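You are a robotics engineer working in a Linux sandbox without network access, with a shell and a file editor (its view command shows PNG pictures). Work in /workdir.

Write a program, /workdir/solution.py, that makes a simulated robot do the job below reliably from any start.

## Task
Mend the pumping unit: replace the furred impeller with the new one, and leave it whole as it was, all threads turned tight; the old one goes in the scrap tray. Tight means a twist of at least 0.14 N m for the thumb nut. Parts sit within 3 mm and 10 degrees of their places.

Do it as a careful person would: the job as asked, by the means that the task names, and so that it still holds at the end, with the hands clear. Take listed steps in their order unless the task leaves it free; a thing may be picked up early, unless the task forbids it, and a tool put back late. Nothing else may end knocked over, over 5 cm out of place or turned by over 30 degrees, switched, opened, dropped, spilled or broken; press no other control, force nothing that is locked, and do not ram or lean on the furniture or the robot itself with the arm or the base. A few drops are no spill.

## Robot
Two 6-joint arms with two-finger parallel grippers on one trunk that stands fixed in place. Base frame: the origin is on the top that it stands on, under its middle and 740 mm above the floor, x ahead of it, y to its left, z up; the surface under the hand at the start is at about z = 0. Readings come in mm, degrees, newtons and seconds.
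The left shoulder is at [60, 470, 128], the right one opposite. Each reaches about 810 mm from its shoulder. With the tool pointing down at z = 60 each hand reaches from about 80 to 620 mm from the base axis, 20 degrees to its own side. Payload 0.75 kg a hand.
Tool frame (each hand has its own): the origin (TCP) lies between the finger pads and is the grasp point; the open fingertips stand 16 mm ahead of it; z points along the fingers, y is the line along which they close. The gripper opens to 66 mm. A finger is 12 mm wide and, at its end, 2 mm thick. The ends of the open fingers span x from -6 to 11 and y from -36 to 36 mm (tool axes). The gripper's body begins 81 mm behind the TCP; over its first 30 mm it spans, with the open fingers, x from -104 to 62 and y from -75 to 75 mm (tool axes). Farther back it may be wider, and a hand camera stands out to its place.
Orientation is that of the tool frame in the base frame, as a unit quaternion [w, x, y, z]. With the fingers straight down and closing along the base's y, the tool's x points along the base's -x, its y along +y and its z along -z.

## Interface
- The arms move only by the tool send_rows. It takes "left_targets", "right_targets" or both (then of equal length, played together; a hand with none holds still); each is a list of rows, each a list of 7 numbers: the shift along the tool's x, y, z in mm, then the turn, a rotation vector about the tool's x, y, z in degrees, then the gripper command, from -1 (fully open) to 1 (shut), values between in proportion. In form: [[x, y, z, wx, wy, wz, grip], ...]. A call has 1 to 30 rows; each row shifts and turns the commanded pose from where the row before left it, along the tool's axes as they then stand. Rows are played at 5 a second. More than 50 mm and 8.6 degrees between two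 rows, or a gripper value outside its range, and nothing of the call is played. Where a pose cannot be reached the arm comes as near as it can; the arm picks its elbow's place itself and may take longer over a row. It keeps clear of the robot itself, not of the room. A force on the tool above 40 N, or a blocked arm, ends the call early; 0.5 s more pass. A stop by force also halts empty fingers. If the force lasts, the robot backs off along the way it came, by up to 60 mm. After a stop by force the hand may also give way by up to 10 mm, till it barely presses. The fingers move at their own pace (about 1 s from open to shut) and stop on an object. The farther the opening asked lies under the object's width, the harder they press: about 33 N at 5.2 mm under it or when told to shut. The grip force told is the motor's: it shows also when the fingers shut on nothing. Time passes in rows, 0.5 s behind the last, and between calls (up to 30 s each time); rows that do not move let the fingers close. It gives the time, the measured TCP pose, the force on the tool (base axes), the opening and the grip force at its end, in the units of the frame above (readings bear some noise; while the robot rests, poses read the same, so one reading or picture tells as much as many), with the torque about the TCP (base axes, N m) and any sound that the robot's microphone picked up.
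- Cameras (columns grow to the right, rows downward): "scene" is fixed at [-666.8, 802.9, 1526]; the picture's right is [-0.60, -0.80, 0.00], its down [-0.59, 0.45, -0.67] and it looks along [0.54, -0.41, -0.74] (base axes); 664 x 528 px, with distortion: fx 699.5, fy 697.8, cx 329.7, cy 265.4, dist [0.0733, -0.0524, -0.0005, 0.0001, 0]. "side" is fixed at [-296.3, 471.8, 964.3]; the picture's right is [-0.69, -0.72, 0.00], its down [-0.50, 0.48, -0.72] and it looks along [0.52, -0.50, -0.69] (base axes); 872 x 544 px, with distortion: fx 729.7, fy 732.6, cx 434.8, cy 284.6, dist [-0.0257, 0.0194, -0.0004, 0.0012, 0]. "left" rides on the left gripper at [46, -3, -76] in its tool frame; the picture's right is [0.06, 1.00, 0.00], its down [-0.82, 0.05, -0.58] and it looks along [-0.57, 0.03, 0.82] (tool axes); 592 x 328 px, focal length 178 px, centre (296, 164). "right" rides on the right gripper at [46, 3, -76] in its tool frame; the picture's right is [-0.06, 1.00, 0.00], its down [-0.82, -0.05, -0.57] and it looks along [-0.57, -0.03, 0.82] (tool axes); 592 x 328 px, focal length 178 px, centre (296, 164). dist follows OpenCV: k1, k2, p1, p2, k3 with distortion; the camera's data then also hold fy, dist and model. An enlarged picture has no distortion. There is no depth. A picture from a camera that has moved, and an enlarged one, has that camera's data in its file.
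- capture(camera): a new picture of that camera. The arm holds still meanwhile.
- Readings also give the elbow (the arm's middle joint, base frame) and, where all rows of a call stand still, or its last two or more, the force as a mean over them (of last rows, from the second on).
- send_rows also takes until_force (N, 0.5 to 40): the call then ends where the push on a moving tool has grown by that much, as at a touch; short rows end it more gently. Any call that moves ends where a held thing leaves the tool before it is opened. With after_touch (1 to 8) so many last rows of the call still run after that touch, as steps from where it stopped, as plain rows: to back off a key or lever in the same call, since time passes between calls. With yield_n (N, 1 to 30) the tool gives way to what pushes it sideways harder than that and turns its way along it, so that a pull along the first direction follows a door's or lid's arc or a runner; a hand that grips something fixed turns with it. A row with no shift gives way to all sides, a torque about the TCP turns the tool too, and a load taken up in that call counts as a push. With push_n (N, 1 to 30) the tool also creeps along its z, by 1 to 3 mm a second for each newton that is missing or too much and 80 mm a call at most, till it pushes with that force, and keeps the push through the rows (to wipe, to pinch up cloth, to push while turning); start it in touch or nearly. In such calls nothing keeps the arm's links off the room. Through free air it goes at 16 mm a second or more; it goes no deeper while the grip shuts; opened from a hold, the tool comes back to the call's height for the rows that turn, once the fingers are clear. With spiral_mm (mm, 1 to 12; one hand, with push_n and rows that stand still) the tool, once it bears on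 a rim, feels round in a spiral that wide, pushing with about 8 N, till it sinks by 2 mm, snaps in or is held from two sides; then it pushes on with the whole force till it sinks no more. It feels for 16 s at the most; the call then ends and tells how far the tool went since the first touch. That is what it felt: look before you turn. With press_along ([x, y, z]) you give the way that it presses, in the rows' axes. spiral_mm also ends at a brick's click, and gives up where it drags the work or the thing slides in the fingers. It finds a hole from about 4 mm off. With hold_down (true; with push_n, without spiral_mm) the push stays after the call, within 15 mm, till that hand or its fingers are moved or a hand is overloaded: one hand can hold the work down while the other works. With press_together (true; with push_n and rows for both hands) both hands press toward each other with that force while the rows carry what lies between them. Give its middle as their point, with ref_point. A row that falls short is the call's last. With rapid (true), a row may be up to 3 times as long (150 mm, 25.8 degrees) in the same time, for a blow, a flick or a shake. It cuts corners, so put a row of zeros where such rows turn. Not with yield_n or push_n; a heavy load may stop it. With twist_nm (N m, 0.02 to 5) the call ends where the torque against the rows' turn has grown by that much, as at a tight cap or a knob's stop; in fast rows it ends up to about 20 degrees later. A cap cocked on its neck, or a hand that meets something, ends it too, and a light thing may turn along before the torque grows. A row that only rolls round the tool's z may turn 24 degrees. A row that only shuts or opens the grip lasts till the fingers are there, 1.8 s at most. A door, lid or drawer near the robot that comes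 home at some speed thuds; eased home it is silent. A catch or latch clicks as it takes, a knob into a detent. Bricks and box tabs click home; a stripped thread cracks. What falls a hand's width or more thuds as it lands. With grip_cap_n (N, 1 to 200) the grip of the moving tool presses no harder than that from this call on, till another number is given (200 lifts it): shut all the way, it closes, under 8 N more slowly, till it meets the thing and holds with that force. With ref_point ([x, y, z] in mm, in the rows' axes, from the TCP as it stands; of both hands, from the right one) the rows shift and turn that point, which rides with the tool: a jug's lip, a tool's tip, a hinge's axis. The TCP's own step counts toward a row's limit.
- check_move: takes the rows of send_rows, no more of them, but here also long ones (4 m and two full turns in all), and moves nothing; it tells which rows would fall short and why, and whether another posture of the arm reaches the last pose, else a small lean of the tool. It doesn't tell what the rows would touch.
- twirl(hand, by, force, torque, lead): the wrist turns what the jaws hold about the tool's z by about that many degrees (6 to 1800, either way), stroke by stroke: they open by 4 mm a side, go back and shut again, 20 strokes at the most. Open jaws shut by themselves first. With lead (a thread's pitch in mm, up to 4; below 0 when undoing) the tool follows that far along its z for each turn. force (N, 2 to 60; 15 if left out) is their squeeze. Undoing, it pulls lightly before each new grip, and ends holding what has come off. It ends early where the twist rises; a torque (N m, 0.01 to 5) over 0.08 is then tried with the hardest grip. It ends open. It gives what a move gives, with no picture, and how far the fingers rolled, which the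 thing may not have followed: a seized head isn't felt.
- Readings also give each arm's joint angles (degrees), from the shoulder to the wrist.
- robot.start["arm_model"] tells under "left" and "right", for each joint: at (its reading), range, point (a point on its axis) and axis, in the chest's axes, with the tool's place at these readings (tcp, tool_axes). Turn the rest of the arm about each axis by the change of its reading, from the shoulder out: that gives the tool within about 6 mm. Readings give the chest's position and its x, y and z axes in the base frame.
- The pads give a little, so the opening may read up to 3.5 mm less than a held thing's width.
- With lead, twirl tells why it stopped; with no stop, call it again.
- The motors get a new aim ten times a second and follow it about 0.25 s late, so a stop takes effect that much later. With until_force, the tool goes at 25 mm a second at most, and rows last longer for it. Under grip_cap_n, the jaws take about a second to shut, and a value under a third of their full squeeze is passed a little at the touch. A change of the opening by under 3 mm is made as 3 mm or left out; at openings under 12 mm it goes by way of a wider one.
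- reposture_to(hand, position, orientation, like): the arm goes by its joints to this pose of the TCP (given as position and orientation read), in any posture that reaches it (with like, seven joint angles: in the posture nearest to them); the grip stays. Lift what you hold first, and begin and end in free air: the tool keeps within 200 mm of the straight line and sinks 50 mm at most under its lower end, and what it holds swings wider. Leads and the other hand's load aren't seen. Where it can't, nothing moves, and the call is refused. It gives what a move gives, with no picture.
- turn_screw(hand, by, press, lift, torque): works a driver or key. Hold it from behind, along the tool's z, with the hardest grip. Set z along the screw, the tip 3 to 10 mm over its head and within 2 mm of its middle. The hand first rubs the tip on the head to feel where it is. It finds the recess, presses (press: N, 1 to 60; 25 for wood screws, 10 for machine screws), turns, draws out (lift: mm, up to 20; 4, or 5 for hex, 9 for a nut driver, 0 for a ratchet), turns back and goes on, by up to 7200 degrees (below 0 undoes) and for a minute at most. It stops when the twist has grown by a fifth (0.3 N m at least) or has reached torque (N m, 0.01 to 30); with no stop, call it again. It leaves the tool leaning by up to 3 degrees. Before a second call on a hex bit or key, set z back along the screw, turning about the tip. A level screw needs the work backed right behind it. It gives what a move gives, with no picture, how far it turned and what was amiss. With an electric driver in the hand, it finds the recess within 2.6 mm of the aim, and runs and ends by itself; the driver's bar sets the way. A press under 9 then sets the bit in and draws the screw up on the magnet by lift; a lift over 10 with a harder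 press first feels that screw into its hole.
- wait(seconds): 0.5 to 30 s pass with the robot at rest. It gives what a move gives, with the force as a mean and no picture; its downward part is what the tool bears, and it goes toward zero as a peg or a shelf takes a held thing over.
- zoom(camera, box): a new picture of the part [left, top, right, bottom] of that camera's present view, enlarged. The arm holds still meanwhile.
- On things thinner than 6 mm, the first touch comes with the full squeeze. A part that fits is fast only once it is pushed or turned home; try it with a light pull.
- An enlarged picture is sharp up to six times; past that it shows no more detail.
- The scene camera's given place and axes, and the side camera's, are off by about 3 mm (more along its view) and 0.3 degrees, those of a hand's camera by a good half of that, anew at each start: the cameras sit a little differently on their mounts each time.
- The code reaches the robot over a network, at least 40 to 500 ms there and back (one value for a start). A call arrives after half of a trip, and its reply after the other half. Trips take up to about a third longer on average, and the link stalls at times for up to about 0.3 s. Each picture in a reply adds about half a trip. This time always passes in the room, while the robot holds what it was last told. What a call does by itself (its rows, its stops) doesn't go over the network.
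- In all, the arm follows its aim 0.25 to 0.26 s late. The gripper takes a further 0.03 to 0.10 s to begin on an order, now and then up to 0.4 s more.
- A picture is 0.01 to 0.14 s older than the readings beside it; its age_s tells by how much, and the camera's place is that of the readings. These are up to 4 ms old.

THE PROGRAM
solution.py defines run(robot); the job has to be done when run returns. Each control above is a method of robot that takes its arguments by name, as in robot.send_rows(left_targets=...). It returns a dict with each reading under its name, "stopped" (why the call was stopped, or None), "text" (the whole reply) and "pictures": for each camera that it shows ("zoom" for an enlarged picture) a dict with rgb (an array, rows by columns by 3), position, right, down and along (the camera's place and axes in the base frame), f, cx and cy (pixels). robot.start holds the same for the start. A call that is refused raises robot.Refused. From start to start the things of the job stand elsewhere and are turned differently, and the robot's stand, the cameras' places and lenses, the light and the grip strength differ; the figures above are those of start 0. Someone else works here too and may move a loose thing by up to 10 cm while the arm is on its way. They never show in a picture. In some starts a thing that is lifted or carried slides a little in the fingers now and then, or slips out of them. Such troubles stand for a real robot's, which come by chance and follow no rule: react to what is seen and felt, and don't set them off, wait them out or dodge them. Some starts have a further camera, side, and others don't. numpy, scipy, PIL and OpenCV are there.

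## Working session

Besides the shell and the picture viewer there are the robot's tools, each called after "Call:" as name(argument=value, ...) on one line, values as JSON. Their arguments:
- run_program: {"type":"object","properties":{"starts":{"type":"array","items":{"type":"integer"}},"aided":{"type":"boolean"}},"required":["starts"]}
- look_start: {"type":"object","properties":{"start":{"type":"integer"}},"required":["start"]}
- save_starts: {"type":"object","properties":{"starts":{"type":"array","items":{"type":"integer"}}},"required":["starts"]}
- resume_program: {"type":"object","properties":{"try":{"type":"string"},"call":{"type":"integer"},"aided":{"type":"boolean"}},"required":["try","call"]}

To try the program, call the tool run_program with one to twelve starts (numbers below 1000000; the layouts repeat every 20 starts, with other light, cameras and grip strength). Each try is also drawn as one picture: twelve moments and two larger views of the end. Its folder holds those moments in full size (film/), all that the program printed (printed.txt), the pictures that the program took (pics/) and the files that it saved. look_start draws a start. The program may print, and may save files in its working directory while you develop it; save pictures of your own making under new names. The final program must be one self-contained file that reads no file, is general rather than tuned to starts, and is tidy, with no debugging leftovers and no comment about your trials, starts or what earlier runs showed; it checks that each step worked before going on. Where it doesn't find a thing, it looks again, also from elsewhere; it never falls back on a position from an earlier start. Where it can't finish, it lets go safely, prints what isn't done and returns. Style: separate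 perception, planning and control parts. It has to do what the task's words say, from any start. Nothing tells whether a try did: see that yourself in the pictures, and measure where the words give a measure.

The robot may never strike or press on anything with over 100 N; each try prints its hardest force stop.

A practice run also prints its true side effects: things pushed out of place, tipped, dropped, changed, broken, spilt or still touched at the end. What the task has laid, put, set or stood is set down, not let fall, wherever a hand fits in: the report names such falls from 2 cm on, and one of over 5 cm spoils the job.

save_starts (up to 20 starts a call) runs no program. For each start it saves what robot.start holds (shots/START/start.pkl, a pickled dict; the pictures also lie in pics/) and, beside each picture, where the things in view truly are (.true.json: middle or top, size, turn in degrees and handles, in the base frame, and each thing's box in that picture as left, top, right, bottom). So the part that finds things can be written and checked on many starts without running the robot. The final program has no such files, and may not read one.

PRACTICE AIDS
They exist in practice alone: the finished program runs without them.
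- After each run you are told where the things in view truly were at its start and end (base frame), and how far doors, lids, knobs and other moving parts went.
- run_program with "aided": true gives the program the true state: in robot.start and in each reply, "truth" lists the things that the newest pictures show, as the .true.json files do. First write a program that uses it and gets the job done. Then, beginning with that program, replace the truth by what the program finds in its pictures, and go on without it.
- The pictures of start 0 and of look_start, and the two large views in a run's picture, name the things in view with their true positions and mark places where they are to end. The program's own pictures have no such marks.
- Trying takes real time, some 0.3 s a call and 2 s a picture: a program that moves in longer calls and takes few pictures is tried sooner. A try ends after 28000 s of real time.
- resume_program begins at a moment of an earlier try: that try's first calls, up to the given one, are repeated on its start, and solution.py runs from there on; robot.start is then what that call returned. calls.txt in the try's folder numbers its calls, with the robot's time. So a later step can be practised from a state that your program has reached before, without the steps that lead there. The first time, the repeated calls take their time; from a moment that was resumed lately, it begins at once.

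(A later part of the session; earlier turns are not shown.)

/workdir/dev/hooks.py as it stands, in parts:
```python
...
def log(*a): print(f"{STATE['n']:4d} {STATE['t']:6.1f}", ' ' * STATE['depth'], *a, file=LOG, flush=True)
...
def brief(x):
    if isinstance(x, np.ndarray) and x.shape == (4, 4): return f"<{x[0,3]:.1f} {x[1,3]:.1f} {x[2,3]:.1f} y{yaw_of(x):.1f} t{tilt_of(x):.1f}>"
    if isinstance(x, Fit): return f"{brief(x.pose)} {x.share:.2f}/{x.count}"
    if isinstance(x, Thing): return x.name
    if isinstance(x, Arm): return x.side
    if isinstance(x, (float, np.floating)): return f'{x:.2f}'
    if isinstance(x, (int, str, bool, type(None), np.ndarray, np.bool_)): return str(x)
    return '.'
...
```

Call:
run_program(starts=[0,9], aided=true)

```text
start 0: the program ran to its end; ended at 1225 s after 710 calls; force stops 0; side effects: none; picture: runs/033_start0/film.png
truly, at the start (base frame, mm): new impeller middle [332.0, -177.0, 11.0], turned -7.0 degrees; inlet cover middle [250.0, 0.0, 166.0], turned -90.0 degrees; strainer middle [250.0, 0.0, 168.0], turned -90.0 degrees; scrap top [282.0, -312.0, 4.0], turned -79.0 degrees; leaflet middle [431.0, 332.0, 133.0], turned -85.0 degrees; scrap tray middle [282.0, -312.0, 13.0], turned -79.0 degrees
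truly, at the end (base frame, mm): new impeller middle [285.0, -165.0, 11.0], turned 15.0 degrees; thumb nut middle [389.0, -93.0, 7.0], turned 169.0 degrees; inlet cover middle [118.0, -62.0, 12.0], turned 180.0 degrees; strainer middle [164.0, -167.0, 34.0], turned -91.0 degrees; furred impeller middle [280.0, -310.0, 15.0], turned -90.0 degrees; scrap top [283.0, -312.0, 4.0], turned -79.0 degrees; leaflet middle [431.0, 332.0, 133.0], turned -85.0 degrees; scrap tray middle [283.0, -312.0, 13.0], turned -79.0 degrees
Trouble: the new impeller doesn't go on.
Trouble: the new impeller doesn't go on.
Trouble: the new impeller doesn't go on.
Trouble: the new impeller doesn't go on.
Trouble: the new impeller doesn't go on.
Not done: fit the new impeller; screw the thumb nut tight; put on the inlet cover; put on the strainer.
calls 710 sim 1224.5 real 1523 cpu 40

start 9: the program ran to its end; ended at 585 s after 327 calls; force stops 0; side effects: none; picture: runs/033_start9/film.png
truly, at the start (base frame, mm): new impeller middle [187.0, -16.0, 11.0], turned -19.0 degrees; inlet cover middle [300.0, 100.0, 166.0], turned -90.0 degrees; strainer middle [300.0, 100.0, 168.0], turned -90.0 degrees; scrap top [322.0, -190.0, 4.0], turned -61.0 degrees; leaflet middle [489.0, 454.0, 133.0], turned -95.0 degrees; scrap tray middle [322.0, -190.0, 13.0], turned -61.0 degrees
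truly, at the end (base frame, mm): new impeller middle [187.0, -16.0, 11.0], turned -19.0 degrees; thumb nut middle [300.0, 100.0, 169.0], turned -90.0 degrees; inlet cover middle [157.0, 140.0, 12.0], turned -105.0 degrees; strainer middle [248.0, 274.0, 34.0], turned -75.0 degrees; furred impeller middle [300.0, 100.0, 152.0], turned -90.0 degrees; scrap top [322.0, -190.0, 4.0], turned -61.0 degrees; leaflet middle [489.0, 454.0, 133.0], turned -95.0 degrees; scrap tray middle [322.0, -190.0, 13.0], turned -61.0 degrees
Trouble: the thumb nut isn't to be seen on the pump.
Trouble: the thumb nut is nowhere to be seen.
Trouble: the thumb nut isn't to be seen on the pump.
Trouble: the thumb nut is nowhere to be seen.
Trouble: the thumb nut is nowhere to be seen.
Not done: take off the thumb nut; put the furred impeller in the scrap tray; fit the new impeller; screw the thumb nut tight; put on the inlet cover; put on the strainer.
calls 327 sim 585.0 real 605 cpu 31
```

```bash
cd /workdir; sed -n 26,200p runs/033_start0/log.txt | cut -c1-165 | grep -v "set_opening\|relax"
```

```text
  17   33.4     move r err [-0.1  1.4 -1.8 -0.3  0.   0. ] at <217.5 -89.3 288.2 y68.6 t0.3> F[ -3.5 -10.9  -7. ] tw 0.05 o 65.9 q6 1 
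  18   33.4     * find_pump -> <249.9 -8.5 1.8 y-0.4 t0.2> TRUE [250.0, 0.0] z134.0 y-90.0 t0
  18   33.4     add_sighting right <249.9 -8.5 1.8 y-0.4 t0.2>
  19   35.9     move r err [ 0.7  2.6  1.4  0.1 -0.4 -0. ] at <240.2 -32.2 256.4 y68.6 t0.4> F[ -5.  -14.2  -8.3] tw 0.04 o 65.9 q6 1 
  20   35.9     * find_pump -> <250.5 -7.5 0.7 y-0.4 t0.2> TRUE [250.0, 0.0] z134.0 y-90.0 t0
  20   35.9     add_sighting right <250.5 -7.5 0.7 y-0.4 t0.2>
  20   35.9   find scrap tray
  20   35.9    look_for right scrap tray [ 289. -316.    0.]
  21   40.2     move r err [-0.1 -4.2  1.5  1.3 -0.2  0.1] at <288.9 -320.2 306.5 y36.2 t1.3> F[6.3 5.1 5. ] tw -0.01 o 65.9 q6 -0 
  23   40.2     * measure_on_table scrap tray <289.0 -316.0 0.0 y-0.0 t0.0> -> <282.1 -318.2 4.3 y-79.6 t0.1> 1.00/107 TRUE [282.0, -312.0] z0.0 y-79.0 t0
  23   40.2   find new impeller
  23   40.2    look_for right new impeller [ 331.5 -188.5    0. ]
  24   44.0     move r err [ 1.3  1.9 -1.1 -0.4  0.1  0. ] at <332.8 -186.6 303.9 y47.6 t0.4> F[-6.8 -8.2 -8.1] tw 0.01 o 65.9 q6 1 
  26   44.0     * measure_on_table new impeller <331.5 -182.0 0.0 y-0.0 t0.0> -> <332.5 -183.4 2.2 y-7.3 t0.2> 0.82/154 TRUE [332.0, -177.0] z0.0 y-7.0 t0
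  26   44.0  remove strainer
  26   44.0   take_off strainer
  26   44.0    hover right strainer <251.5 -4.1 207.5 y68.7 t0.0>
  28   48.6     move r err [-1.2  1.7 -0.9 -0.2 -0.5  0.3] at <250.3 -2.3 239.8 y68.9 t0.5> F[ -6.1 -17.   -8.8] tw 0.03 o 45.9 q6 1 
  28   48.6    inspect strainer
  28   48.6     sight_pump [[293.5  -7.1 134. ]
 [290.3   9.4 134. ]
 [281.1  23.4 134. ]
 [267.2  32.8 134. ]
 [250.7  36.1 134. ]
 [234.2  33.  134. ]
 [220.2  23.7 134. ]
 [210.8   9.8 134. ]
 [207.5  -6.6 134. ]
 [210.6 -23.1 134. ]
 [219.9 -37.1 134. ]
 [233.8 -46.5 134. ]
 [250.2 -49.9 134. ]
 [266.7 -46.7 134. ]
 [280.7 -37.5 134. ]
 [290.1 -23.6 134. ]
 [293.5  -7.1 202.7]
 [290.3   9.4 202.7]
 [281.1  23.4 202.7]
 [267.2  32.8 202.7]
 [250.7  36.1 202.7]
 [234.2  33.  202.7]
 [220.2  23.7 202.7]
 [210.8   9.8 202.7]
 [207.5  -6.6 202.7]
 [210.6 -23.1 202.7]
 [219.9 -37.1 202.7]
 [233.8 -46.5 202.7]
 [250.2 -49.9 202.7]
 [266.7 -46.7 202.7]
 [280.7 -37.5 202.7]
 [290.1 -23.6 202.7]]
  29   48.6      * measure . <250.5 -6.9 0.0 y-0.4 t0.0> -> <250.2 -7.4 0.0 y-0.2 t0.4> 0.85/46 TRUE [250.0, 0.0] z134.0 y-90.0 t0
  30   48.6     * measure_on_pump strainer <250.5 -6.9 134.0 y-0.4 t0.0> -> <249.8 -7.6 134.8 y-0.4 t0.4> 0.94/66 TRUE [250.0, 0.0] z134.0 y-90.0 t0
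  30   48.6    hover right strainer <251.5 -4.1 207.5 y68.6 t0.0>
  32   51.9     move r err [-1.8  1.3 -0.8 -0.1 -0.1 -0. ] at <249.7 -2.8 239.9 y68.6 t0.2> F[-0.5  0.4 -0.2] tw 0.02 o 45.9 q6 1 
  32   51.9    grip right strainer <251.5 -4.1 207.5 y68.6 t0.0>
  33   54.5     move r err [-0.9  0.5 -0.7 -0.2  0.  -0.3] at <250.7 -3.5 208.8 y68.3 t0.2> F[ 6.9 18.9  6.4] tw -0.03 o 45.9 q6 1 
  34   56.1     settle r err [-0.3  0.4 -1.1 -0.2  0.1 -0.3] at <251.3 -3.7 206.4 y68.3 t0.3> F[ 4.2 11.8  5.2] tw -0.03 o 45.9 q6 1 
  36   58.8     shut r 25 at <251.6 -3.9 206.3 y68.3 t0.3> F[ 0.7  3.8 -0.2] tw -0.02 o 32.6 q6 1 
  37   61.3    move r err [ 0.   0.1 -8.  -0.8  0.3  0.1] at <251.6 -3.8 206.2 y68.4 t1.1> F[ -7.1 -18.1  -7.3] tw 0.00 o 32.6 q6 1 
  43   71.1    !! heard: pop
  45   74.6    strain r err [-0.2 -2.9 14.3  1.4 -0.7 -0.1] at <251.4 -6.8 231.6 y68.2 t1.3> F[ -4.2 -10.6  -7.1] tw 0.00 o 32.6 q6 1 True
  46   77.2    move r err [-1.1  0.9  1.1 -0.1 -0.1  0.2] at <250.4 -3.0 260.3 y68.5 t2.5> F[ -6.1 -17.   -9.9] tw 0.01 o 32.6 q6 1 
  46   77.2   park right .
  46   77.2    set_down right <165.0 -175.0 0.0 y-0.0 t0.0>
  47   79.3     move r err [-0.7  0.3  0.5  0.7  0.1  0.1] at <249.7 -2.8 287.8 y68.6 t8.5> F[ 6.6 18.7 10.1] tw -0.01 o 32.6 q6 1 
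  48   82.0     move r err [ 3.5  1.3  5.4  0.7 -0.2  0.2] at <169.7 -170.8 292.7 y68.9 t0.5> F[3.2 8.5 4.2] tw 0.02 o 32.6 q6 3 
  49   84.6     move r err [-4.6 -2.8  1.7 -0.  -0.1 -0.4] at <161.6 -174.8 109.0 y68.3 t0.3> F[0.8 1.  3.4] tw -0.02 o 32.6 q6 5 
  49   84.6     measure_hold right
  50   84.6      * measure_held strainer <160.5 -177.8 36.7 y-0.4 t0.1> -> <160.0 -179.2 36.9 y-0.4 t0.9> 0.98/49 TRUE [159.0, -172.0] z35.0 y-92.0 t0
  51   87.3     move r err [ 0.1  1.2 -2.8 -0.1 -0.1  0.5] at <166.2 -170.4 74.3 y69.2 t0.6> F[-0.2  1.9  3.9] tw -0.07 o 32.6 q6 4 
  52   89.4     move r err [0.4 1.4 4.3 0.4 0.1 0.4] at <166.5 -170.1 73.4 y69.1 t1.0> F[-1.2  2.6 19.3] tw 0.10 o 32.6 q6 4 
  52   89.4     let_go right
  55   94.3      move r err [ 0.9 -1.8 -2.6 -0.2  0.1  0.3] at <167.6 -172.1 104.0 y69.5 t0.8> F[-0.6 -0.  -5.9] tw -0.00 o 45.5 q6 3 
  55   94.3  remove inlet cover
  55   94.3   take_off inlet cover
  55   94.3    hover right inlet cover <251.5 -4.1 182.0 y68.6 t0.0>
  57   97.6     move r err [ 0.4 -0.7  0.8  0.1  0.1 -0.1] at <167.5 -172.1 231.8 y69.3 t0.9> F[-0.5  0.3 -5.1] tw -0.03 o 54.8 q6 3 
  58  100.3     move r err [ 1.3  1.1  4.3  0.  -0.2 -0.1] at <252.8 -3.0 235.3 y68.6 t0.2> F[ -6.5 -15.7  -7.9] tw 0.01 o 54.8 q6 1 
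  59  102.1     move r err [ 0.5  0.4 -2.4 -0.  -0.   0. ] at <252.1 -3.6 214.1 y68.7 t0.0> F[ 7.1 19.1  6.8] tw 0.03 o 54.8 q6 1 
  59  102.1    inspect inlet cover
  59  102.1     sight_pump [[286.5  -7.1 154. ]
 [283.8   6.7 154. ]
 [276.1  18.4 154. ]
 [264.4  26.3 154. ]
 [250.7  29.1 154. ]
 [236.9  26.5 154. ]
 [225.2  18.8 154. ]
 [217.3   7.1 154. ]
 [214.5  -6.6 154. ]
 [217.1 -20.4 154. ]
 [224.8 -32.2 154. ]
 [236.5 -40.  154. ]
 [250.2 -42.9 154. ]
 [264.  -40.2 154. ]
 [275.8 -32.5 154. ]
 [283.6 -20.8 154. ]
 [286.5  -7.1 178.5]
 [283.8   6.7 178.5]
 [276.1  18.4 178.5]
 [264.4  26.3 178.5]
 [250.7  29.1 178.5]
 [236.9  26.5 178.5]
 [225.2  18.8 178.5]
 [217.3   7.1 178.5]
 [214.5  -6.6 178.5]
 [217.1 -20.4 178.5]
 [224.8 -32.2 178.5]
 [236.5 -40.  178.5]
 [250.2 -42.9 178.5]
 [264.  -40.2 178.5]
 [275.8 -32.5 178.5]
 [283.6 -20.8 178.5]]
  60  102.1      * measure . <250.5 -6.9 0.0 y-0.4 t0.0> -> <250.5 -7.9 0.4 y-0.3 t0.3> 0.88/65 TRUE [164.0, -167.0] z0.0 y-91.0 t0
  61  102.1     * measure_on_pump inlet cover <250.5 -6.9 154.0 y-0.4 t0.0> -> <250.3 -6.7 154.3 y-0.4 t0.5> 0.88/106 TRUE [250.0, 0.0] z154.0 y-90.0 t0
  61  102.1    hover right inlet cover <251.6 -4.1 182.0 y68.6 t0.0>
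  63  105.4     move r err [ 0.1  0.3 -1.3 -0.  -0.  -0.1] at <251.7 -3.7 215.2 y68.5 t0.0> F[ 1.4  3.8 -1.4] tw 0.05 o 54.8 q6 1 
  63  105.4    grip right inlet cover <251.6 -4.1 182.0 y68.6 t0.0>
  64  108.0     move r err [-0.6 -0.7 -1.7 -0.3  0.2 -0.1] at <250.9 -4.7 182.3 y68.5 t0.4> F[ 6.  16.4  3.8] tw -0.00 o 54.8 q6 1 
  65  109.5     settle r err [-0.2 -0.7 -1.  -0.2  0.2 -0.1] at <251.3 -4.7 181.0 y68.5 t0.3> F[2.  5.  1.2] tw -0.02 o 54.8 q6 1 
  67  112.1     shut r 25 at <251.3 -4.5 181.0 y68.5 t0.3> F[2.6 7.2 2.6] tw 0.03 o 40.3 q6 1 
  68  114.6    move r err [ 0.   0.1 -8.  -0.8  0.3  0.2] at <251.3 -4.4 181.0 y68.7 t1.1> F[ -5.7 -15.2  -7.3] tw 0.08 o 40.3 q6 1 
  74  124.4    !! heard: pop
  74  124.4    strain r err [ 1.2  3.9  4.6  2.1 -0.8 -0.4] at <252.5 -0.7 189.6 y68.2 t2.0> F[3.2 9.5 1.2] tw -0.01 o 40.3 q6 1 True
  75  126.2    move r err [-0.  -2.   0.1  0.1  0.2 -0.2] at <251.3 -6.5 198.1 y68.3 t0.4> F[ -6.5 -15.7  -6.9] tw 0.01 o 40.3 q6 1 
  75  126.2   park right .
  75  126.2    set_down right <120.0 -70.0 0.0 y-90.0 t0.0>
  76  128.3     move r err [ 0.1  1.5 -0.5 -0.4  0.2  0.1] at <251.4 -5.0 241.5 y68.4 t0.8> F[ -6.8 -16.9  -8.8] tw -0.01 o 40.3 q6 1 
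  77  132.5     move r err [-0.7  0.3  2.3  0.7 -0.7  0.1] at <121.6 -70.6 244.3 y-21.0 t1.0> F[ 2.  12.2  4.8] tw -0.01 o 40.3 q6 104 
  78  135.4     move r err [ 0.4 -0.4  1.5  0.4 -0.5 -0.2] at <122.7 -71.4 63.5 y-21.3 t0.6> F[0.2 2.3 3.4] tw 0.04 o 40.3 q6 104 
  78  135.4     measure_hold right
  79  135.4      * measure_held inlet cover <120.6 -70.3 36.5 y-90.2 t0.6> -> <120.6 -70.5 37.1 y-90.2 t0.7> 0.93/85 TRUE [119.0, -63.0] z36.0 y180.0 t1
  80  138.2     move r err [ 0.3  0.8 -0.8 -0.3  0.3 -0.1] at <122.3 -69.8 30.7 y-21.2 t0.4> F[0.2 0.1 2.7] tw 0.06 o 40.3 q6 104 
  81  140.4     move r err [-0.2  0.3  2.7 -0.  -0.  -0. ] at <121.9 -70.3 26.2 y-21.1 t0.4> F[ 0.5  2.8 14. ] tw -0.07 o 40.3 q6 104 
  81  140.4     let_go right
  84  145.4      move r err [-0.1 -0.1 -1.8  0.2 -0.1  0.1] at <121.7 -70.4 59.0 y-20.8 t0.5> F[-0.  -0.9 -5.7] tw 0.03 o 54.4 q6 104 
  84  145.4  remove thumb nut
  84  145.4   take_off thumb nut
  84  145.4    hover right thumb nut <250.5 -6.9 180.9 y68.6 t0.0>
  86  149.3     move r err [-0.8 -2.2  2.1 -0.1 -0.1  0. ] at <120.1 -72.7 233.1 y-20.7 t0.3> F[-0.4 -0.5 -5.3] tw 0.03 o 33.7 q6 104 
  87  153.3     move r err [-1.3  1.  -1.5  0.4  0.4 -0.2] at <249.1 -5.9 229.5 y68.4 t0.5> F[ -6.6 -16.2  -8.2] tw -0.06 o 33.7 q6 1 
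  88  155.2     move r err [ 1.3  2.1 -1.4 -0.2  0.4  0.1] at <251.8 -4.8 211.3 y68.7 t0.5> F[ 6.9 18.9  6.5] tw -0.02 o 33.7 q6 1 
  88  155.2    inspect thumb nut
  88  155.2     sight_pump [[261.5  -6.9 162.4]
 [260.6  -2.7 162.4]
 [258.3   0.9 162.4]
 [254.7   3.3 162.4]
 [250.5   4.1 162.4]
 [246.3   3.3 162.4]
 [242.7   1.  162.4]
 [240.3  -2.6 162.4]
 [239.5  -6.8 162.4]
 [240.3 -11.  162.4]
 [242.6 -14.6 162.4]
 [246.2 -17.  162.4]
 [250.4 -17.9 162.4]
 [254.6 -17.  162.4]
 [258.2 -14.7 162.4]
 [260.6 -11.1 162.4]
 [261.5  -6.9 174.7]
 [260.6  -2.7 174.7]
 [258.3   0.9 174.7]
 [254.7   3.3 174.7]
 [250.5   4.1 174.7]
 [246.3   3.3 174.7]
 [242.7   1.  174.7]
```

```bash
cd /workdir; sed -i "s/    if isinstance(x, (int, str, bool, type(None), np.ndarray, np.bool_)): return str(x)/    if isinstance(x, np.ndarray) and x.ndim > 1: return '.'\n&/" dev/hooks.py
cat > dev/L <<'E'
#!/bin/bash
# L runglob from to [grep-v pattern]
grep -v '^ \[' /workdir/runs/$1/log.txt | awk -v a=$2 -v b=$3 '$1>=a && $1<=b' | grep -v "set_opening\|relax\|sight_pump\|measure_hold\|let_go${4:+\|$4}" | sed 's/  */ /g' | cut -c1-150
E
chmod +x dev/L; dev/L 033_start0 89 290 "hover\|grip \|regrip\|shut"
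```

```text
 89 155.2 * measure . <250.5 -6.9 0.0 y-0.4 t0.0> -> <250.1 -7.4 0.3 y-0.5 t0.3> 0.86/159 TRUE [164.0, -167.0] z0.0 y-91.0 t0
 90 155.2 * measure_on_pump thumb nut <250.5 -6.9 162.4 y-0.4 t0.0> -> <250.4 -7.0 164.0 y-0.4 t0.1> 0.56/36 TRUE [250.0, 0.0] z163.0 y-90.0 t0
 90 155.2 unscrew
 91 158.2 roll r 159.41 at <253.0 -6.6 213.3 y-90.3 t0.2> F[-1.2 -3.2 -5.5] tw 0.04 o 33.7 q6 159 False
 92 160.9 move r err [ 1. 1. -1.8 -0.2 0. -0.4] at <251.4 -5.9 181.1 y-90.7 t0.3> F[ 6.6 17.2 4.9] tw 0.03 o 33.7 q6 160 
 93 162.3 settle r err [ 0.6 0.1 -0.3 -0.6 0.2 -0.4] at <251.0 -6.7 180.6 y-90.7 t0.6> F[ 0.6 0.8 -1.4] tw 0.03 o 33.7 q6 160 
 96 167.2 roll r -30 at <249.6 -6.7 180.8 y-60.9 t0.4> F[1.9 5.9 2.9] tw -0.06 o 20.0 q6 130 False
 97 170.9 roll r -290.37 at <250.8 -7.1 181.7 y-130.4 t0.3> F[1.7 3. 0.5] tw -0.04 o 20.0 q6 -160 False
 100 177.2 roll r 320.11 at <249.9 -7.8 179.2 y-90.0 t0.6> F[-1. -2.3 -3. ] tw 0.02 o 34.0 q6 159 False
 103 181.5 settle r err [ 0.2 0.4 -0.7 -0.1 0. -0.1] at <250.6 -6.4 180.9 y-90.1 t0.1> F[ 4.1 11. 4.2] tw -0.02 o 34.0 q6 160 
 106 187.6 roll r -319.95 at <251.1 -6.8 181.4 y-131.2 t0.2> F[1.9 5.2 0.8] tw -0.02 o 20.0 q6 -160 False
 109 194.0 roll r 319.26 at <250.8 -6.7 180.1 y-90.4 t0.2> F[0.5 1.5 0.1] tw -0.03 o 34.0 q6 160 False
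 111 196.9 settle r err [ 0.6 0.9 1.1 0.5 -0.1 -0.1] at <251.0 -5.9 183.5 y-90.4 t0.5> F[4. 9.7 4.2] tw 0.01 o 34.0 q6 160 
 114 203.1 roll r -319.76 at <251.4 -6.5 183.8 y-131.2 t0.7> F[2. 4.5 0.8] tw -0.07 o 20.4 q6 -160 False
 117 209.4 roll r 319.31 at <250.9 -6.7 184.1 y-90.4 t0.6> F[ 0. 0.7 -0.4] tw 0.01 o 33.3 q6 160 False
 120 215.7 roll r -320.04 at <251.1 -6.8 184.6 y-131.0 t0.7> F[-0.7 -2.3 -6.3] tw -0.04 o 20.7 q6 -160 False
 123 222.2 roll r 319.71 at <250.3 -7.1 184.6 y-90.8 t0.7> F[ 0.6 0.7 -1.2] tw -0.00 o 33.7 q6 160 False
 126 228.3 roll r -320.14 at <250.7 -7.4 185.5 y-131.3 t0.6> F[ -4.4 -12.3 -13.9] tw -0.04 o 20.7 q6 -159 False
 129 234.6 roll r 319.44 at <250.8 -5.8 187.5 y-90.7 t1.1> F[2.9 8.5 3.7] tw 0.02 o 33.7 q6 160 False
 131 237.5 settle r err [-0.3 -0.6 -0.6 0.5 0.3 -0.3] at <250.2 -7.4 183.8 y-91.0 t0.6> F[2.1 4.9 1.3] tw 0.00 o 33.7 q6 160 
 134 243.7 roll r -320.30 at <250.4 -7.6 184.2 y-131.2 t0.5> F[3.1 7. 3.4] tw -0.07 o 20.7 q6 -160 False
 135 245.8 move r err [ 0.1 0.1 -5. -0.3 0.2 0. ] at <250.5 -7.5 184.2 y-131.1 t0.4> F[ -5.1 -15.8 -13.1] tw 0.01 o 20.7 q6 -160 
 138 252.1 roll r 319.60 at <250.1 -7.3 185.2 y-90.7 t0.6> F[1. 3.8 0.9] tw 0.00 o 33.7 q6 160 False
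 141 258.4 roll r -320.18 at <250.4 -7.4 186.7 y-131.0 t0.4> F[1.9 4. 1.4] tw -0.02 o 20.0 q6 -160 False
 142 260.4 move r err [ 0. 0.1 1.1 0.3 -0. 0. ] at <250.4 -7.4 192.8 y-131.0 t0.6> F[ -3.9 -11.2 -5.4] tw -0.01 o 20.0 q6 -160 
 143 262.9 move r err [-0.2 1.7 1.4 -0. -0. -0.4] at <250.2 -5.6 202.2 y-131.4 t0.5> F[ -4.6 -13.4 -5.6] tw -0.02 o 20.0 q6 -159 
 144 264.7 move r err [ 0.1 2.6 2.8 0.5 -0. -0.4] at <250.5 -4.8 210.0 y-131.4 t1.0> F[ 3.5 10.2 3.5] tw -0.03 o 20.0 q6 -159 
 144 264.7 park right .
 144 264.7 set_down right <390.0 -100.0 0.0 y150.0 t0.0>
 145 266.8 move r err [-0.2 -0.3 -0.9 -0.3 0.2 0.1] at <250.3 -5.0 232.7 y-131.3 t0.9> F[ -6.9 -17. -8.6] tw -0.05 o 20.0 q6 -159 
 146 273.3 move r err [ 0.2 -1.9 0.4 0.3 0.3 0.4] at <390.4 -101.2 234.0 y59.9 t0.1> F[-11.8 -13.4 -8.5] tw 0.04 o 20.0 q6 -10 
 147 276.4 move r err [ 1. 2.5 1.5 0.7 -0.3 -0.8] at <391.2 -96.9 55.1 y58.6 t0.7> F[2. 1.9 3.1] tw -0.01 o 20.0 q6 -8 
 148 276.4 * measure_held thumb nut <391.1 -97.3 36.5 y149.2 t0.8> -> <392.2 -95.7 36.9 y149.2 t3.0> 0.70/26 TRUE [391.0, -88.0] z35.0 y169.0 t1
 149 279.3 move r err [ 2.3 0.5 -1.3 -0.2 0.2 0.2] at <390.8 -101.6 21.7 y59.6 t3.4> F[ 7.3 9.4 -1.3] tw 0.02 o 20.0 q6 -10 
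 150 281.6 move r err [ 1.2 -0.7 5.1 0.5 -0.5 0.1] at <389.8 -102.7 20.1 y59.6 t4.4> F[8.9 9. 3.3] tw 0.00 o 20.0 q6 -10 
 153 286.4 move r err [-1.6 -2.6 -3. -0.3 0.4 0.1] at <387.7 -106.0 48.5 y59.7 t3.8> F[-0.7 -0.6 -5.5] tw -0.01 o 34.0 q6 -10 
 153 286.4 scrap
 153 286.4 take_off furred impeller
 155 289.9 move r err [ 0.1 -0.7 1.6 0.2 -0.1 0.1] at <389.2 -106.8 232.6 y59.4 t4.1> F[ -9.4 -10.9 -6.3] tw 0.01 o 30.0 q6 -10 
 156 292.4 move r err [ 1.4 3.8 -0. -0.2 -0.7 -0.2] at <253.0 -0.2 231.0 y68.5 t0.7> F[ -6.5 -17.2 -8.3] tw -0.02 o 30.0 q6 1 
 157 294.2 move r err [-1.2 0.8 2. 0.1 -0.2 -0. ] at <250.4 -3.3 202.1 y68.6 t0.2> F[ 6.6 18.6 6. ] tw -0.03 o 30.0 q6 1 
 157 294.2 inspect furred impeller
 158 294.2 * measure . <250.5 -6.9 0.0 y-0.4 t0.0> -> <250.2 -7.7 -0.3 y-0.5 t0.3> 0.83/134 TRUE [164.0, -167.0] z0.0 y-91.0 t0
 159 294.2 * measure_on_pump furred impeller <250.5 -6.9 142.0 y-0.4 t0.0> -> <250.4 -6.9 142.7 y-0.3 t1.2> 0.72/127 TRUE [250.0, 0.0] z142.0 y-90.0 t
 161 298.3 move r err [-1.1 -0.9 -1.2 0.2 0.2 -0. ] at <251.5 -5.6 198.9 y44.7 t0.2> F[ 4.8 13.5 3.1] tw 0.03 o 30.0 q6 25 
 162 300.8 move r err [ 0.4 -0.2 1.6 0.3 -0.1 -0.1] at <253.0 -4.9 174.9 y44.6 t0.3> F[ 6.6 17.1 4.2] tw 0.01 o 30.0 q6 25 
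 169 310.9 settle r err [-0.3 0.2 0.6 0.3 -0.1 -0.1] at <252.3 -4.5 171.9 y44.6 t0.3> F[3.4 9.8 4.2] tw -0.05 o 30.0 q6 25 
 172 315.8 move r err [-0.2 -0.3 -7.6 -0.3 0.1 0. ] at <253.0 -5.2 172.4 y44.5 t0.0> F[ -4.5 -11.7 -15.3] tw -0.01 o 17.0 q6 25 
 182 332.4 strain r err [-0.1 -0.2 8.6 1.8 -0.8 -0. ] at <253.1 -5.1 197.6 y44.5 t2.3> F[-1.1 -1.4 -9.8] tw -0.04 o 17.0 q6 25 True
 183 334.4 move r err [ -0.1 -0.6 -12.6 -1.4 0.7 -0.1] at <253.1 -5.6 198.4 y44.4 t1.2> F[ -6.4 -15.3 -7.6] tw -0.02 o 17.0 q6 25 
 183 334.4 find scrap tray right
 183 334.4 look_for right scrap tray [ 282.1 -318.2 0. ]
 184 336.4 move r err [ 0.9 1.2 -1.6 -0.5 0.1 0.1] at <254.1 -4.4 243.4 y44.5 t0.7> F[ -6.5 -16.4 -8. ] tw 0.04 o 17.0 q6 25 
 185 340.1 move r err [ 1. -3.2 5.9 2.2 -0.7 0.1] at <235.0 -357.2 310.9 y36.8 t2.3> F[4.7 4.5 5. ] tw -0.06 o 17.0 q6 -1 
 187 340.1 * measure_on_table scrap tray <255.0 -316.0 0.0 y-79.6 t0.0> -> <280.5 -319.3 4.2 y-79.5 t0.1> 1.00/50 TRUE [282.0, -312.0] z0.0 y-79.0 t0
 187 340.1 set_down right <280.5 -319.3 4.0 y0.0 t0.0>
 188 343.0 move r err [-0.8 -2.4 -1.3 -0. 0.3 -0.2] at <282.1 -319.4 243.7 y44.6 t0.3> F[ 0.4 -0.1 3.7] tw 0.00 o 17.0 q6 -8 
 189 345.5 move r err [-0.4 2.7 -0.8 -0.1 -0.3 0.2] at <282.5 -314.4 68.2 y45.0 t0.4> F[1.4 0.3 3.8] tw -0.02 o 17.0 q6 -7 
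 190 345.5 * measure_held furred impeller <280.2 -316.7 38.2 y0.2 t0.3> -> <280.6 -316.7 39.3 y0.3 t1.1> 0.70/83 TRUE [279.0, -309.0] z36.0 y-89.0 t0
 191 348.3 move r err [ 0.6 1.2 -1.1 -0.1 0.1 0.2] at <282.7 -316.3 36.8 y44.9 t1.4> F[1.1 1.6 4.1] tw 0.05 o 17.0 q6 -8 
 192 350.6 move r err [ 1.5 2.1 5.6 0.4 -0.4 -0.1] at <283.6 -315.4 35.5 y44.6 t2.0> F[-2.2 -0.2 25.6] tw 0.01 o 17.0 q6 -8 
 195 355.3 move r err [-0.6 -0.6 -1.3 -0. 0.1 0.3] at <283.5 -316.4 63.3 y44.7 t2.0> F[-0.4 0.2 -6.6] tw 0.04 o 30.0 q6 -8 
 195 355.3 find scrap tray right
 195 355.3 look_for right scrap tray [ 280.5 -319.3 0. ]
 196 357.8 move r err [-0.5 -0.9 1.4 0. 0. -0.3] at <283.0 -317.3 232.4 y44.4 t2.0> F[ 0.7 -0.2 -5.2] tw 0.03 o 30.0 q6 -7 
 197 359.8 move r err [-1.8 -1.6 2.8 0.7 -0.7 -0.2] at <278.6 -320.9 307.8 y36.6 t1.0> F[-5.1 -4.4 -6.6] tw 0.03 o 30.0 q6 1 
 199 359.8 * measure_on_table scrap tray <289.0 -316.0 0.0 y-79.5 t0.0> -> <281.4 -319.2 3.6 y-79.5 t0.2> 0.99/107 TRUE [283.0, -312.0] z0.0 y-79.0 t0
 199 359.8 find furred impeller right
 199 359.8 look_for right furred impeller [ 282.3 -317. 0. ]
 200 362.3 move r err [ 0.2 -0.5 -0.9 -0.2 -0.2 -0.2] at <282.5 -317.5 304.1 y36.7 t0.3> F[-4.5 -4.2 -5.4] tw 0.00 o 30.0 q6 1 
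 202 362.3 * measure_on_table furred impeller <279.5 -318.5 0.0 y-0.2 t0.0> -> <279.8 -317.2 6.7 y-0.2 t0.3> 0.82/155 TRUE [280.0, -310.0] z4.0 y-90.0
 202 362.3 refit new impeller
 202 362.3 remove new impeller
 202 362.3 fetch new impeller
 202 362.3 find new impeller
 202 362.3 look_for right new impeller [ 332.5 -183.4 0. ]
 203 365.2 move r err [-2. 1.6 -2.1 -0.6 0.2 0.1] at <330.4 -181.8 302.9 y48.1 t0.6> F[-6.8 -8.7 -7.9] tw 0.03 o 30.0 q6 1 
 205 365.2 * measure_on_table new impeller <331.5 -182.0 0.0 y-7.3 t0.0> -> <331.5 -184.6 1.9 y-7.3 t0.1> 0.78/147 TRUE [332.0, -177.0] z0.0 y-7.0 t0
 205 365.2 pick_up right new impeller
 207 369.9 move r err [ 1.7 0.7 1.6 0.4 -0.1 0.3] at <335.6 -182.1 59.7 y38.0 t0.4> F[1. 1.6 3.5] tw 0.01 o 30.0 q6 10 
 208 369.9 * measure_part new impeller <331.5 -184.6 0.0 y-7.3 t0.0> -> <334.0 -184.2 2.0 y-7.3 t0.1> 0.86/76 TRUE [332.0, -177.0] z0.0 y-7.0 t0
 209 372.6 move r err [-0. 0.8 0.8 0.2 0.1 -0.3] at <336.3 -181.6 34.2 y37.4 t0.2> F[1.6 1.4 3.6] tw -0.02 o 30.0 q6 11 
 211 375.5 settle r err [ 1. -0.3 -0.2 0.3 -0.5 -0.9] at <337.3 -182.7 31.1 y36.7 t0.6> F[3.9 4.5 0.8] tw 0.01 o 30.0 q6 12 
 214 380.2 move r err [-0.2 -1.2 -2.3 -0.2 0.1 -0.2] at <337.0 -184.2 58.6 y36.6 t0.4> F[-0.3 -0.7 -6. ] tw -0.03 o 17.0 q6 12 
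 214 380.2 enter new impeller
 215 382.9 move r err [-0.2 -0.2 -2.1 -0.3 0.2 0.2] at <336.8 -184.4 241.9 y36.9 t0.3> F[-1.6 -2. -5.2] tw 0.00 o 17.0 q6 11 
 216 385.5 move r err [ 0.8 3.5 2.5 -0.1 -0.7 0.1] at <253.7 -1.1 246.4 y44.0 t1.1> F[ -5.3 -15. -7.7] tw 0.01 o 17.0 q6 25 
 217 387.4 move r err [-1.3 0.4 -2.4 -0.1 -0.4 -0.3] at <251.6 -4.1 207.6 y43.6 t0.9> F[ 7. 18.4 5.9] tw 0.01 o 17.0 q6 26 
 218 387.4 * measure_held new impeller <249.4 -6.5 178.6 y-0.5 t0.4> -> <249.3 -6.7 179.3 y-1.6 t0.1> 0.62/75 TRUE [249.0, 1.0] z178.0 y0.0 t0
 219 387.4 * measure . <250.5 -6.9 0.0 y-0.4 t0.0> -> <250.7 -8.0 0.2 y-0.5 t0.3> 0.85/147 TRUE [164.0, -167.0] z0.0 y-91.0 t0
 220 390.0 move r err [-1.8 -0.2 -0.6 -0.1 0.2 0.3] at <250.9 -4.5 204.6 y45.2 t0.8> F[ 5.8 17.3 5.5] tw -0.02 o 17.0 q6 24 
 228 401.5 settle r err [ 0.5 -1. -0.1 -0. 0.6 0.4] at <253.1 -5.2 203.2 y45.4 t0.5> F[-3.2 -9.7 -6.6] tw 0.01 o 17.0 q6 24 
 229 405.1 move r err [ 0.4 -0.1 8.1 0.8 -0. 0.2] at <253.0 -4.3 189.4 y45.2 t1.5> F[ 5.2 13. 9.2] tw 0.05 o 17.0 q6 24 
 230 407.6 move r err [-0.2 -0.4 -2.3 0.1 0.3 0.3] at <252.4 -4.7 206.9 y45.3 t0.8> F[ -5.5 -16.3 -6.9] tw 0.01 o 17.0 q6 24 
 231 409.5 move r err [ 0.1 -0.6 0.6 0. 0. -0.2] at <252.7 -4.8 209.9 y44.8 t1.0> F[ -5.7 -16.3 -7.3] tw 0.04 o 17.0 q6 25 
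 232 409.5 * measure_held new impeller <250.6 -7.4 181.6 y-0.5 t0.0> -> <250.6 -7.4 181.8 y-1.0 t0.6> 0.58/69 TRUE [250.0, 0.0] z180.0 y1.0 t1
 233 409.5 * measure . <250.5 -6.9 0.0 y-0.4 t0.0> -> <250.3 -8.3 0.1 y-0.5 t0.4> 0.89/151 TRUE [164.0, -167.0] z0.0 y-91.0 t0
 234 412.0 move r err [-0.1 0.2 -1.1 -0.4 -0. -0.4] at <252.6 -3.8 204.0 y45.2 t1.0> F[-2.5 -7.8 -2.2] tw -0.03 o 17.0 q6 24 
 235 415.9 move r err [ 0. -0. 7.9 0.7 -0.2 0.2] at <252.7 -4.0 189.0 y45.7 t1.2> F[ 5. 14.9 9.3] tw -0.01 o 17.0 q6 24 
 236 418.6 move r err [ 0.6 0.6 -1.2 -0.3 0.1 0.1] at <253.2 -3.3 207.8 y45.7 t0.9> F[ -6.6 -16.5 -7.4] tw 0.03 o 17.0 q6 24 
 237 420.4 move r err [ 0.4 0.6 -2.9 -0.4 -0.2 0.2] at <253.0 -3.3 206.2 y45.8 t1.2> F[4. 9.3 0.3] tw 0.03 o 17.0 q6 24 
 238 420.4 * measure_held new impeller <250.9 -6.4 178.1 y-0.0 t0.4> -> <250.9 -6.4 178.3 y0.5 t0.6> 0.68/80 TRUE [251.0, 1.0] z176.0 y2.0 t1
 239 420.4 * measure . <250.5 -6.9 0.0 y-0.4 t0.0> -> <250.2 -7.9 -0.3 y-0.4 t0.4> 0.85/147 TRUE [164.0, -167.0] z0.0 y-91.0 t0
 240 423.0 move r err [-0.2 -0. 1.1 0.2 -0. -0.1] at <253.6 -3.9 206.1 y47.9 t0.7> F[ 3.8 10.9 2.1] tw -0.05 o 17.0 q6 21 
 244 428.8 settle r err [-0.2 -0.3 1.3 0.1 0. -0.2] at <253.6 -4.2 204.2 y47.9 t0.7> F[ -4.3 -11.1 -6.7] tw -0.03 o 17.0 q6 21 
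 245 432.6 move r err [-1.4 -0.3 8.2 1. -0.4 0. ] at <252.4 -4.2 189.1 y48.1 t1.4> F[ 4.9 14.7 9.3] tw -0.04 o 17.0 q6 21 
 246 435.1 move r err [-0.6 0.5 -1. -0.2 0. -0. ] at <253.2 -3.5 207.9 y48.0 t0.7> F[ -6.3 -16.7 -7.6] tw -0.03 o 17.0 q6 21 
 247 437.0 move r err [-0.1 1. -2.2 -0.1 0.2 0.4] at <252.7 -3.0 206.8 y45.4 t0.5> F[ 4.8 13.9 4.9] tw 0.01 o 17.0 q6 24 
 248 437.0 * measure_held new impeller <250.3 -5.9 178.8 y0.1 t0.2> -> <250.3 -6.0 178.7 y0.1 t0.7> 0.64/76 TRUE [250.0, 1.0] z176.0 y2.0 t1
 249 437.0 * measure . <250.5 -6.9 0.0 y-0.4 t0.0> -> <250.2 -7.3 0.5 y-0.5 t0.3> 0.84/146 TRUE [164.0, -167.0] z0.0 y-91.0 t0
 250 439.5 move r err [ 1.1 -1.1 -1.7 -0. 0.2 -0. ] at <252.7 -5.3 203.4 y42.0 t0.8> F[ 7.2 18.2 5.8] tw 0.03 o 17.0 q6 27 
 258 451.1 settle r err [ 0.9 0.8 -0.1 0.3 -0.3 -0.5] at <252.5 -3.5 203.0 y41.5 t1.4> F[3.9 9.8 4.6] tw -0.00 o 17.0 q6 28 
 259 454.8 move r err [ 0.5 -0.3 7.6 0.9 -0.5 -0.1] at <252.1 -4.6 188.7 y41.9 t1.9> F[3.5 6.7 0.9] tw -0.00 o 17.0 q6 28 
 260 457.4 move r err [-0.3 -1.3 0.2 -0.1 0.1 -0.1] at <251.3 -5.6 209.2 y41.9 t1.0> F[ -6.2 -16.2 -7.3] tw -0.04 o 17.0 q6 28 
 261 459.2 move r err [-0.2 -0.3 0.7 -0. -0. 0. ] at <252.5 -4.4 209.8 y45.0 t1.1> F[ -4.8 -11.6 -4.8] tw -0.02 o 17.0 q6 24 
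 262 459.2 * measure_held new impeller <250.3 -7.1 181.7 y-0.3 t0.1> -> <250.3 -7.1 181.9 y-0.3 t0.4> 0.63/74 TRUE [250.0, 0.0] z180.0 y1.0 t0
 263 459.2 * measure . <250.5 -6.9 0.0 y-0.4 t0.0> -> <250.0 -8.4 -0.1 y-0.4 t0.4> 0.87/149 TRUE [164.0, -167.0] z0.0 y-91.0 t0
 264 461.8 move r err [ 0.3 0.1 -0.5 -0.1 0.2 0.1] at <253.2 -2.8 204.5 y42.2 t0.7> F[-1.3 -3. 1.4] tw 0.03 o 17.0 q6 27 
 266 464.7 settle r err [ 0.2 0.1 -0.7 -0.2 0.1 0.2] at <253.1 -2.8 202.3 y42.3 t0.8> F[3. 7.6 2.8] tw -0.02 o 17.0 q6 27 
 267 468.4 move r err [ 0.2 -0.9 7.9 0.5 -0.3 0.2] at <253.2 -3.8 188.9 y42.3 t1.1> F[ 5.2 14. 8.9] tw 0.04 o 17.0 q6 27 
 268 471.0 move r err [ 0.8 0.3 0.3 0.1 -0.1 -0.1] at <253.7 -2.6 209.2 y42.0 t0.9> F[ -5.8 -16.9 -7.2] tw 0.01 o 17.0 q6 27 
 269 472.9 move r err [-0.1 0.4 -2.3 -0.2 0. -0.2] at <252.7 -3.6 206.6 y44.9 t0.9> F[ 7. 18.4 6. ] tw -0.03 o 17.0 q6 24 
 270 472.9 * measure_held new impeller <250.4 -6.5 178.7 y-0.4 t0.2> -> <250.4 -6.6 178.6 y-0.6 t0.3> 0.66/78 TRUE [250.0, 0.0] z177.0 y1.0 t1
 271 472.9 * measure . <250.5 -6.9 0.0 y-0.4 t0.0> -> <250.4 -7.0 -0.1 y-0.5 t0.3> 0.84/145 TRUE [164.0, -167.0] z0.0 y-91.0 t0
 272 475.6 move r err [ 0.3 0.2 -0.9 -0.4 0.2 0.1] at <252.8 -4.9 204.1 y48.4 t0.9> F[ 6.5 18.4 5.9] tw -0.02 o 17.0 q6 21 
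 273 479.4 move r err [-0. 0.3 6.3 0.8 -0.3 0.1] at <252.5 -4.8 187.3 y48.3 t1.4> F[ 5.9 15.8 7.3] tw -0.02 o 17.0 q6 21 
 274 482.1 move r err [-0.5 -0.6 -1.5 -0.1 0.1 0. ] at <252.0 -5.7 207.5 y48.3 t0.9> F[ -6.2 -16.3 -6.8] tw -0.02 o 17.0 q6 21 
 275 484.0 move r err [-0.3 -0.9 1.4 -0.1 0.1 0.3] at <252.3 -4.9 210.4 y45.6 t0.9> F[ -6.3 -16.5 -7.5] tw 0.02 o 17.0 q6 24 
 276 484.0 * measure_held new impeller <250.1 -7.8 182.4 y0.1 t0.1> -> <250.1 -7.8 182.4 y0.1 t0.1> 0.60/71 TRUE [250.0, 0.0] z181.0 y2.0 t1
 277 484.0 * measure . <250.5 -6.9 0.0 y-0.4 t0.0> -> <250.1 -8.4 0.1 y-0.4 t0.4> 0.85/147 TRUE [164.0, -167.0] z0.0 y-91.0 t0
 278 486.6 move r err [ 1.2 1.1 -1.6 0.3 -0.1 -0.5] at <255.8 -2.6 203.4 y50.7 t1.1> F[2.5 8.6 8.4] tw -0.01 o 17.0 q6 18 
 280 489.5 settle r err [ 0.3 -0.3 0.2 -0.1 0.1 -0.1] at <254.9 -4.0 203.1 y51.2 t0.9> F[3.5 8.6 2.7] tw 0.03 o 17.0 q6 18 
 281 493.3 move r err [-2.3 -0. 7.9 0.6 -0.2 0.2] at <252.3 -3.8 188.9 y51.4 t1.3> F[ 3.7 12.9 6.5] tw 0.00 o 17.0 q6 18 
 282 496.0 move r err [ 0.6 -0.7 0.6 0.2 -0.1 0.3] at <255.2 -4.5 209.6 y51.5 t1.1> F[ -6.3 -15.9 -7.3] tw -0.05 o 17.0 q6 18 
 283 497.9 move r err [ 0.2 1. -0.5 -0.1 0.1 0.1] at <252.9 -3.0 208.4 y45.3 t0.9> F[-0.7 -3.2 0. ] tw 0.03 o 17.0 q6 24 
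 284 497.9 * measure_held new impeller <250.7 -5.9 180.5 y-0.2 t0.1> -> <250.6 -6.0 180.6 y-0.2 t0.1> 0.63/74 TRUE [250.0, 1.0] z179.0 y1.0 t1
 285 497.9 * measure . <250.5 -6.9 0.0 y-0.4 t0.0> -> <250.1 -7.6 -0.3 y-0.4 t0.3> 0.86/148 TRUE [164.0, -167.0] z0.0 y-91.0 t0
 286 500.4 move r err [ 0. 1.5 -0.4 -0.1 -0. 0. ] at <250.8 -2.7 204.4 y39.2 t1.0> F[ 7.6 18.6 5.9] tw 0.02 o 17.0 q6 30 
 288 503.3 settle r err [-0.2 -0.2 0.8 -0.6 0.1 -0.3] at <250.6 -4.4 203.7 y39.0 t1.2> F[2.8 8.5 4.7] tw -0.03 o 17.0 q6 31 
 289 507.2 move r err [ 1.4 -0.5 8.5 0.8 -0.4 -0.3] at <252.3 -4.7 189.3 y39.0 t1.5> F[ 7.2 16.8 9.4] tw 0.05 o 17.0 q6 31 
 290 509.6 move r err [-1. -1.7 -3. -0.1 0.1 -0. ] at <249.8 -5.9 205.8 y39.2 t0.9> F[ -5.6 -15.6 -6.9] tw 0.00 o 17.0 q6 30 
 290 509.6 enter raised Trouble("the new impeller doesn't go on")
 290 509.6 refit raised Trouble("the new impeller doesn't go on")
 290 509.6 clear_hands
```

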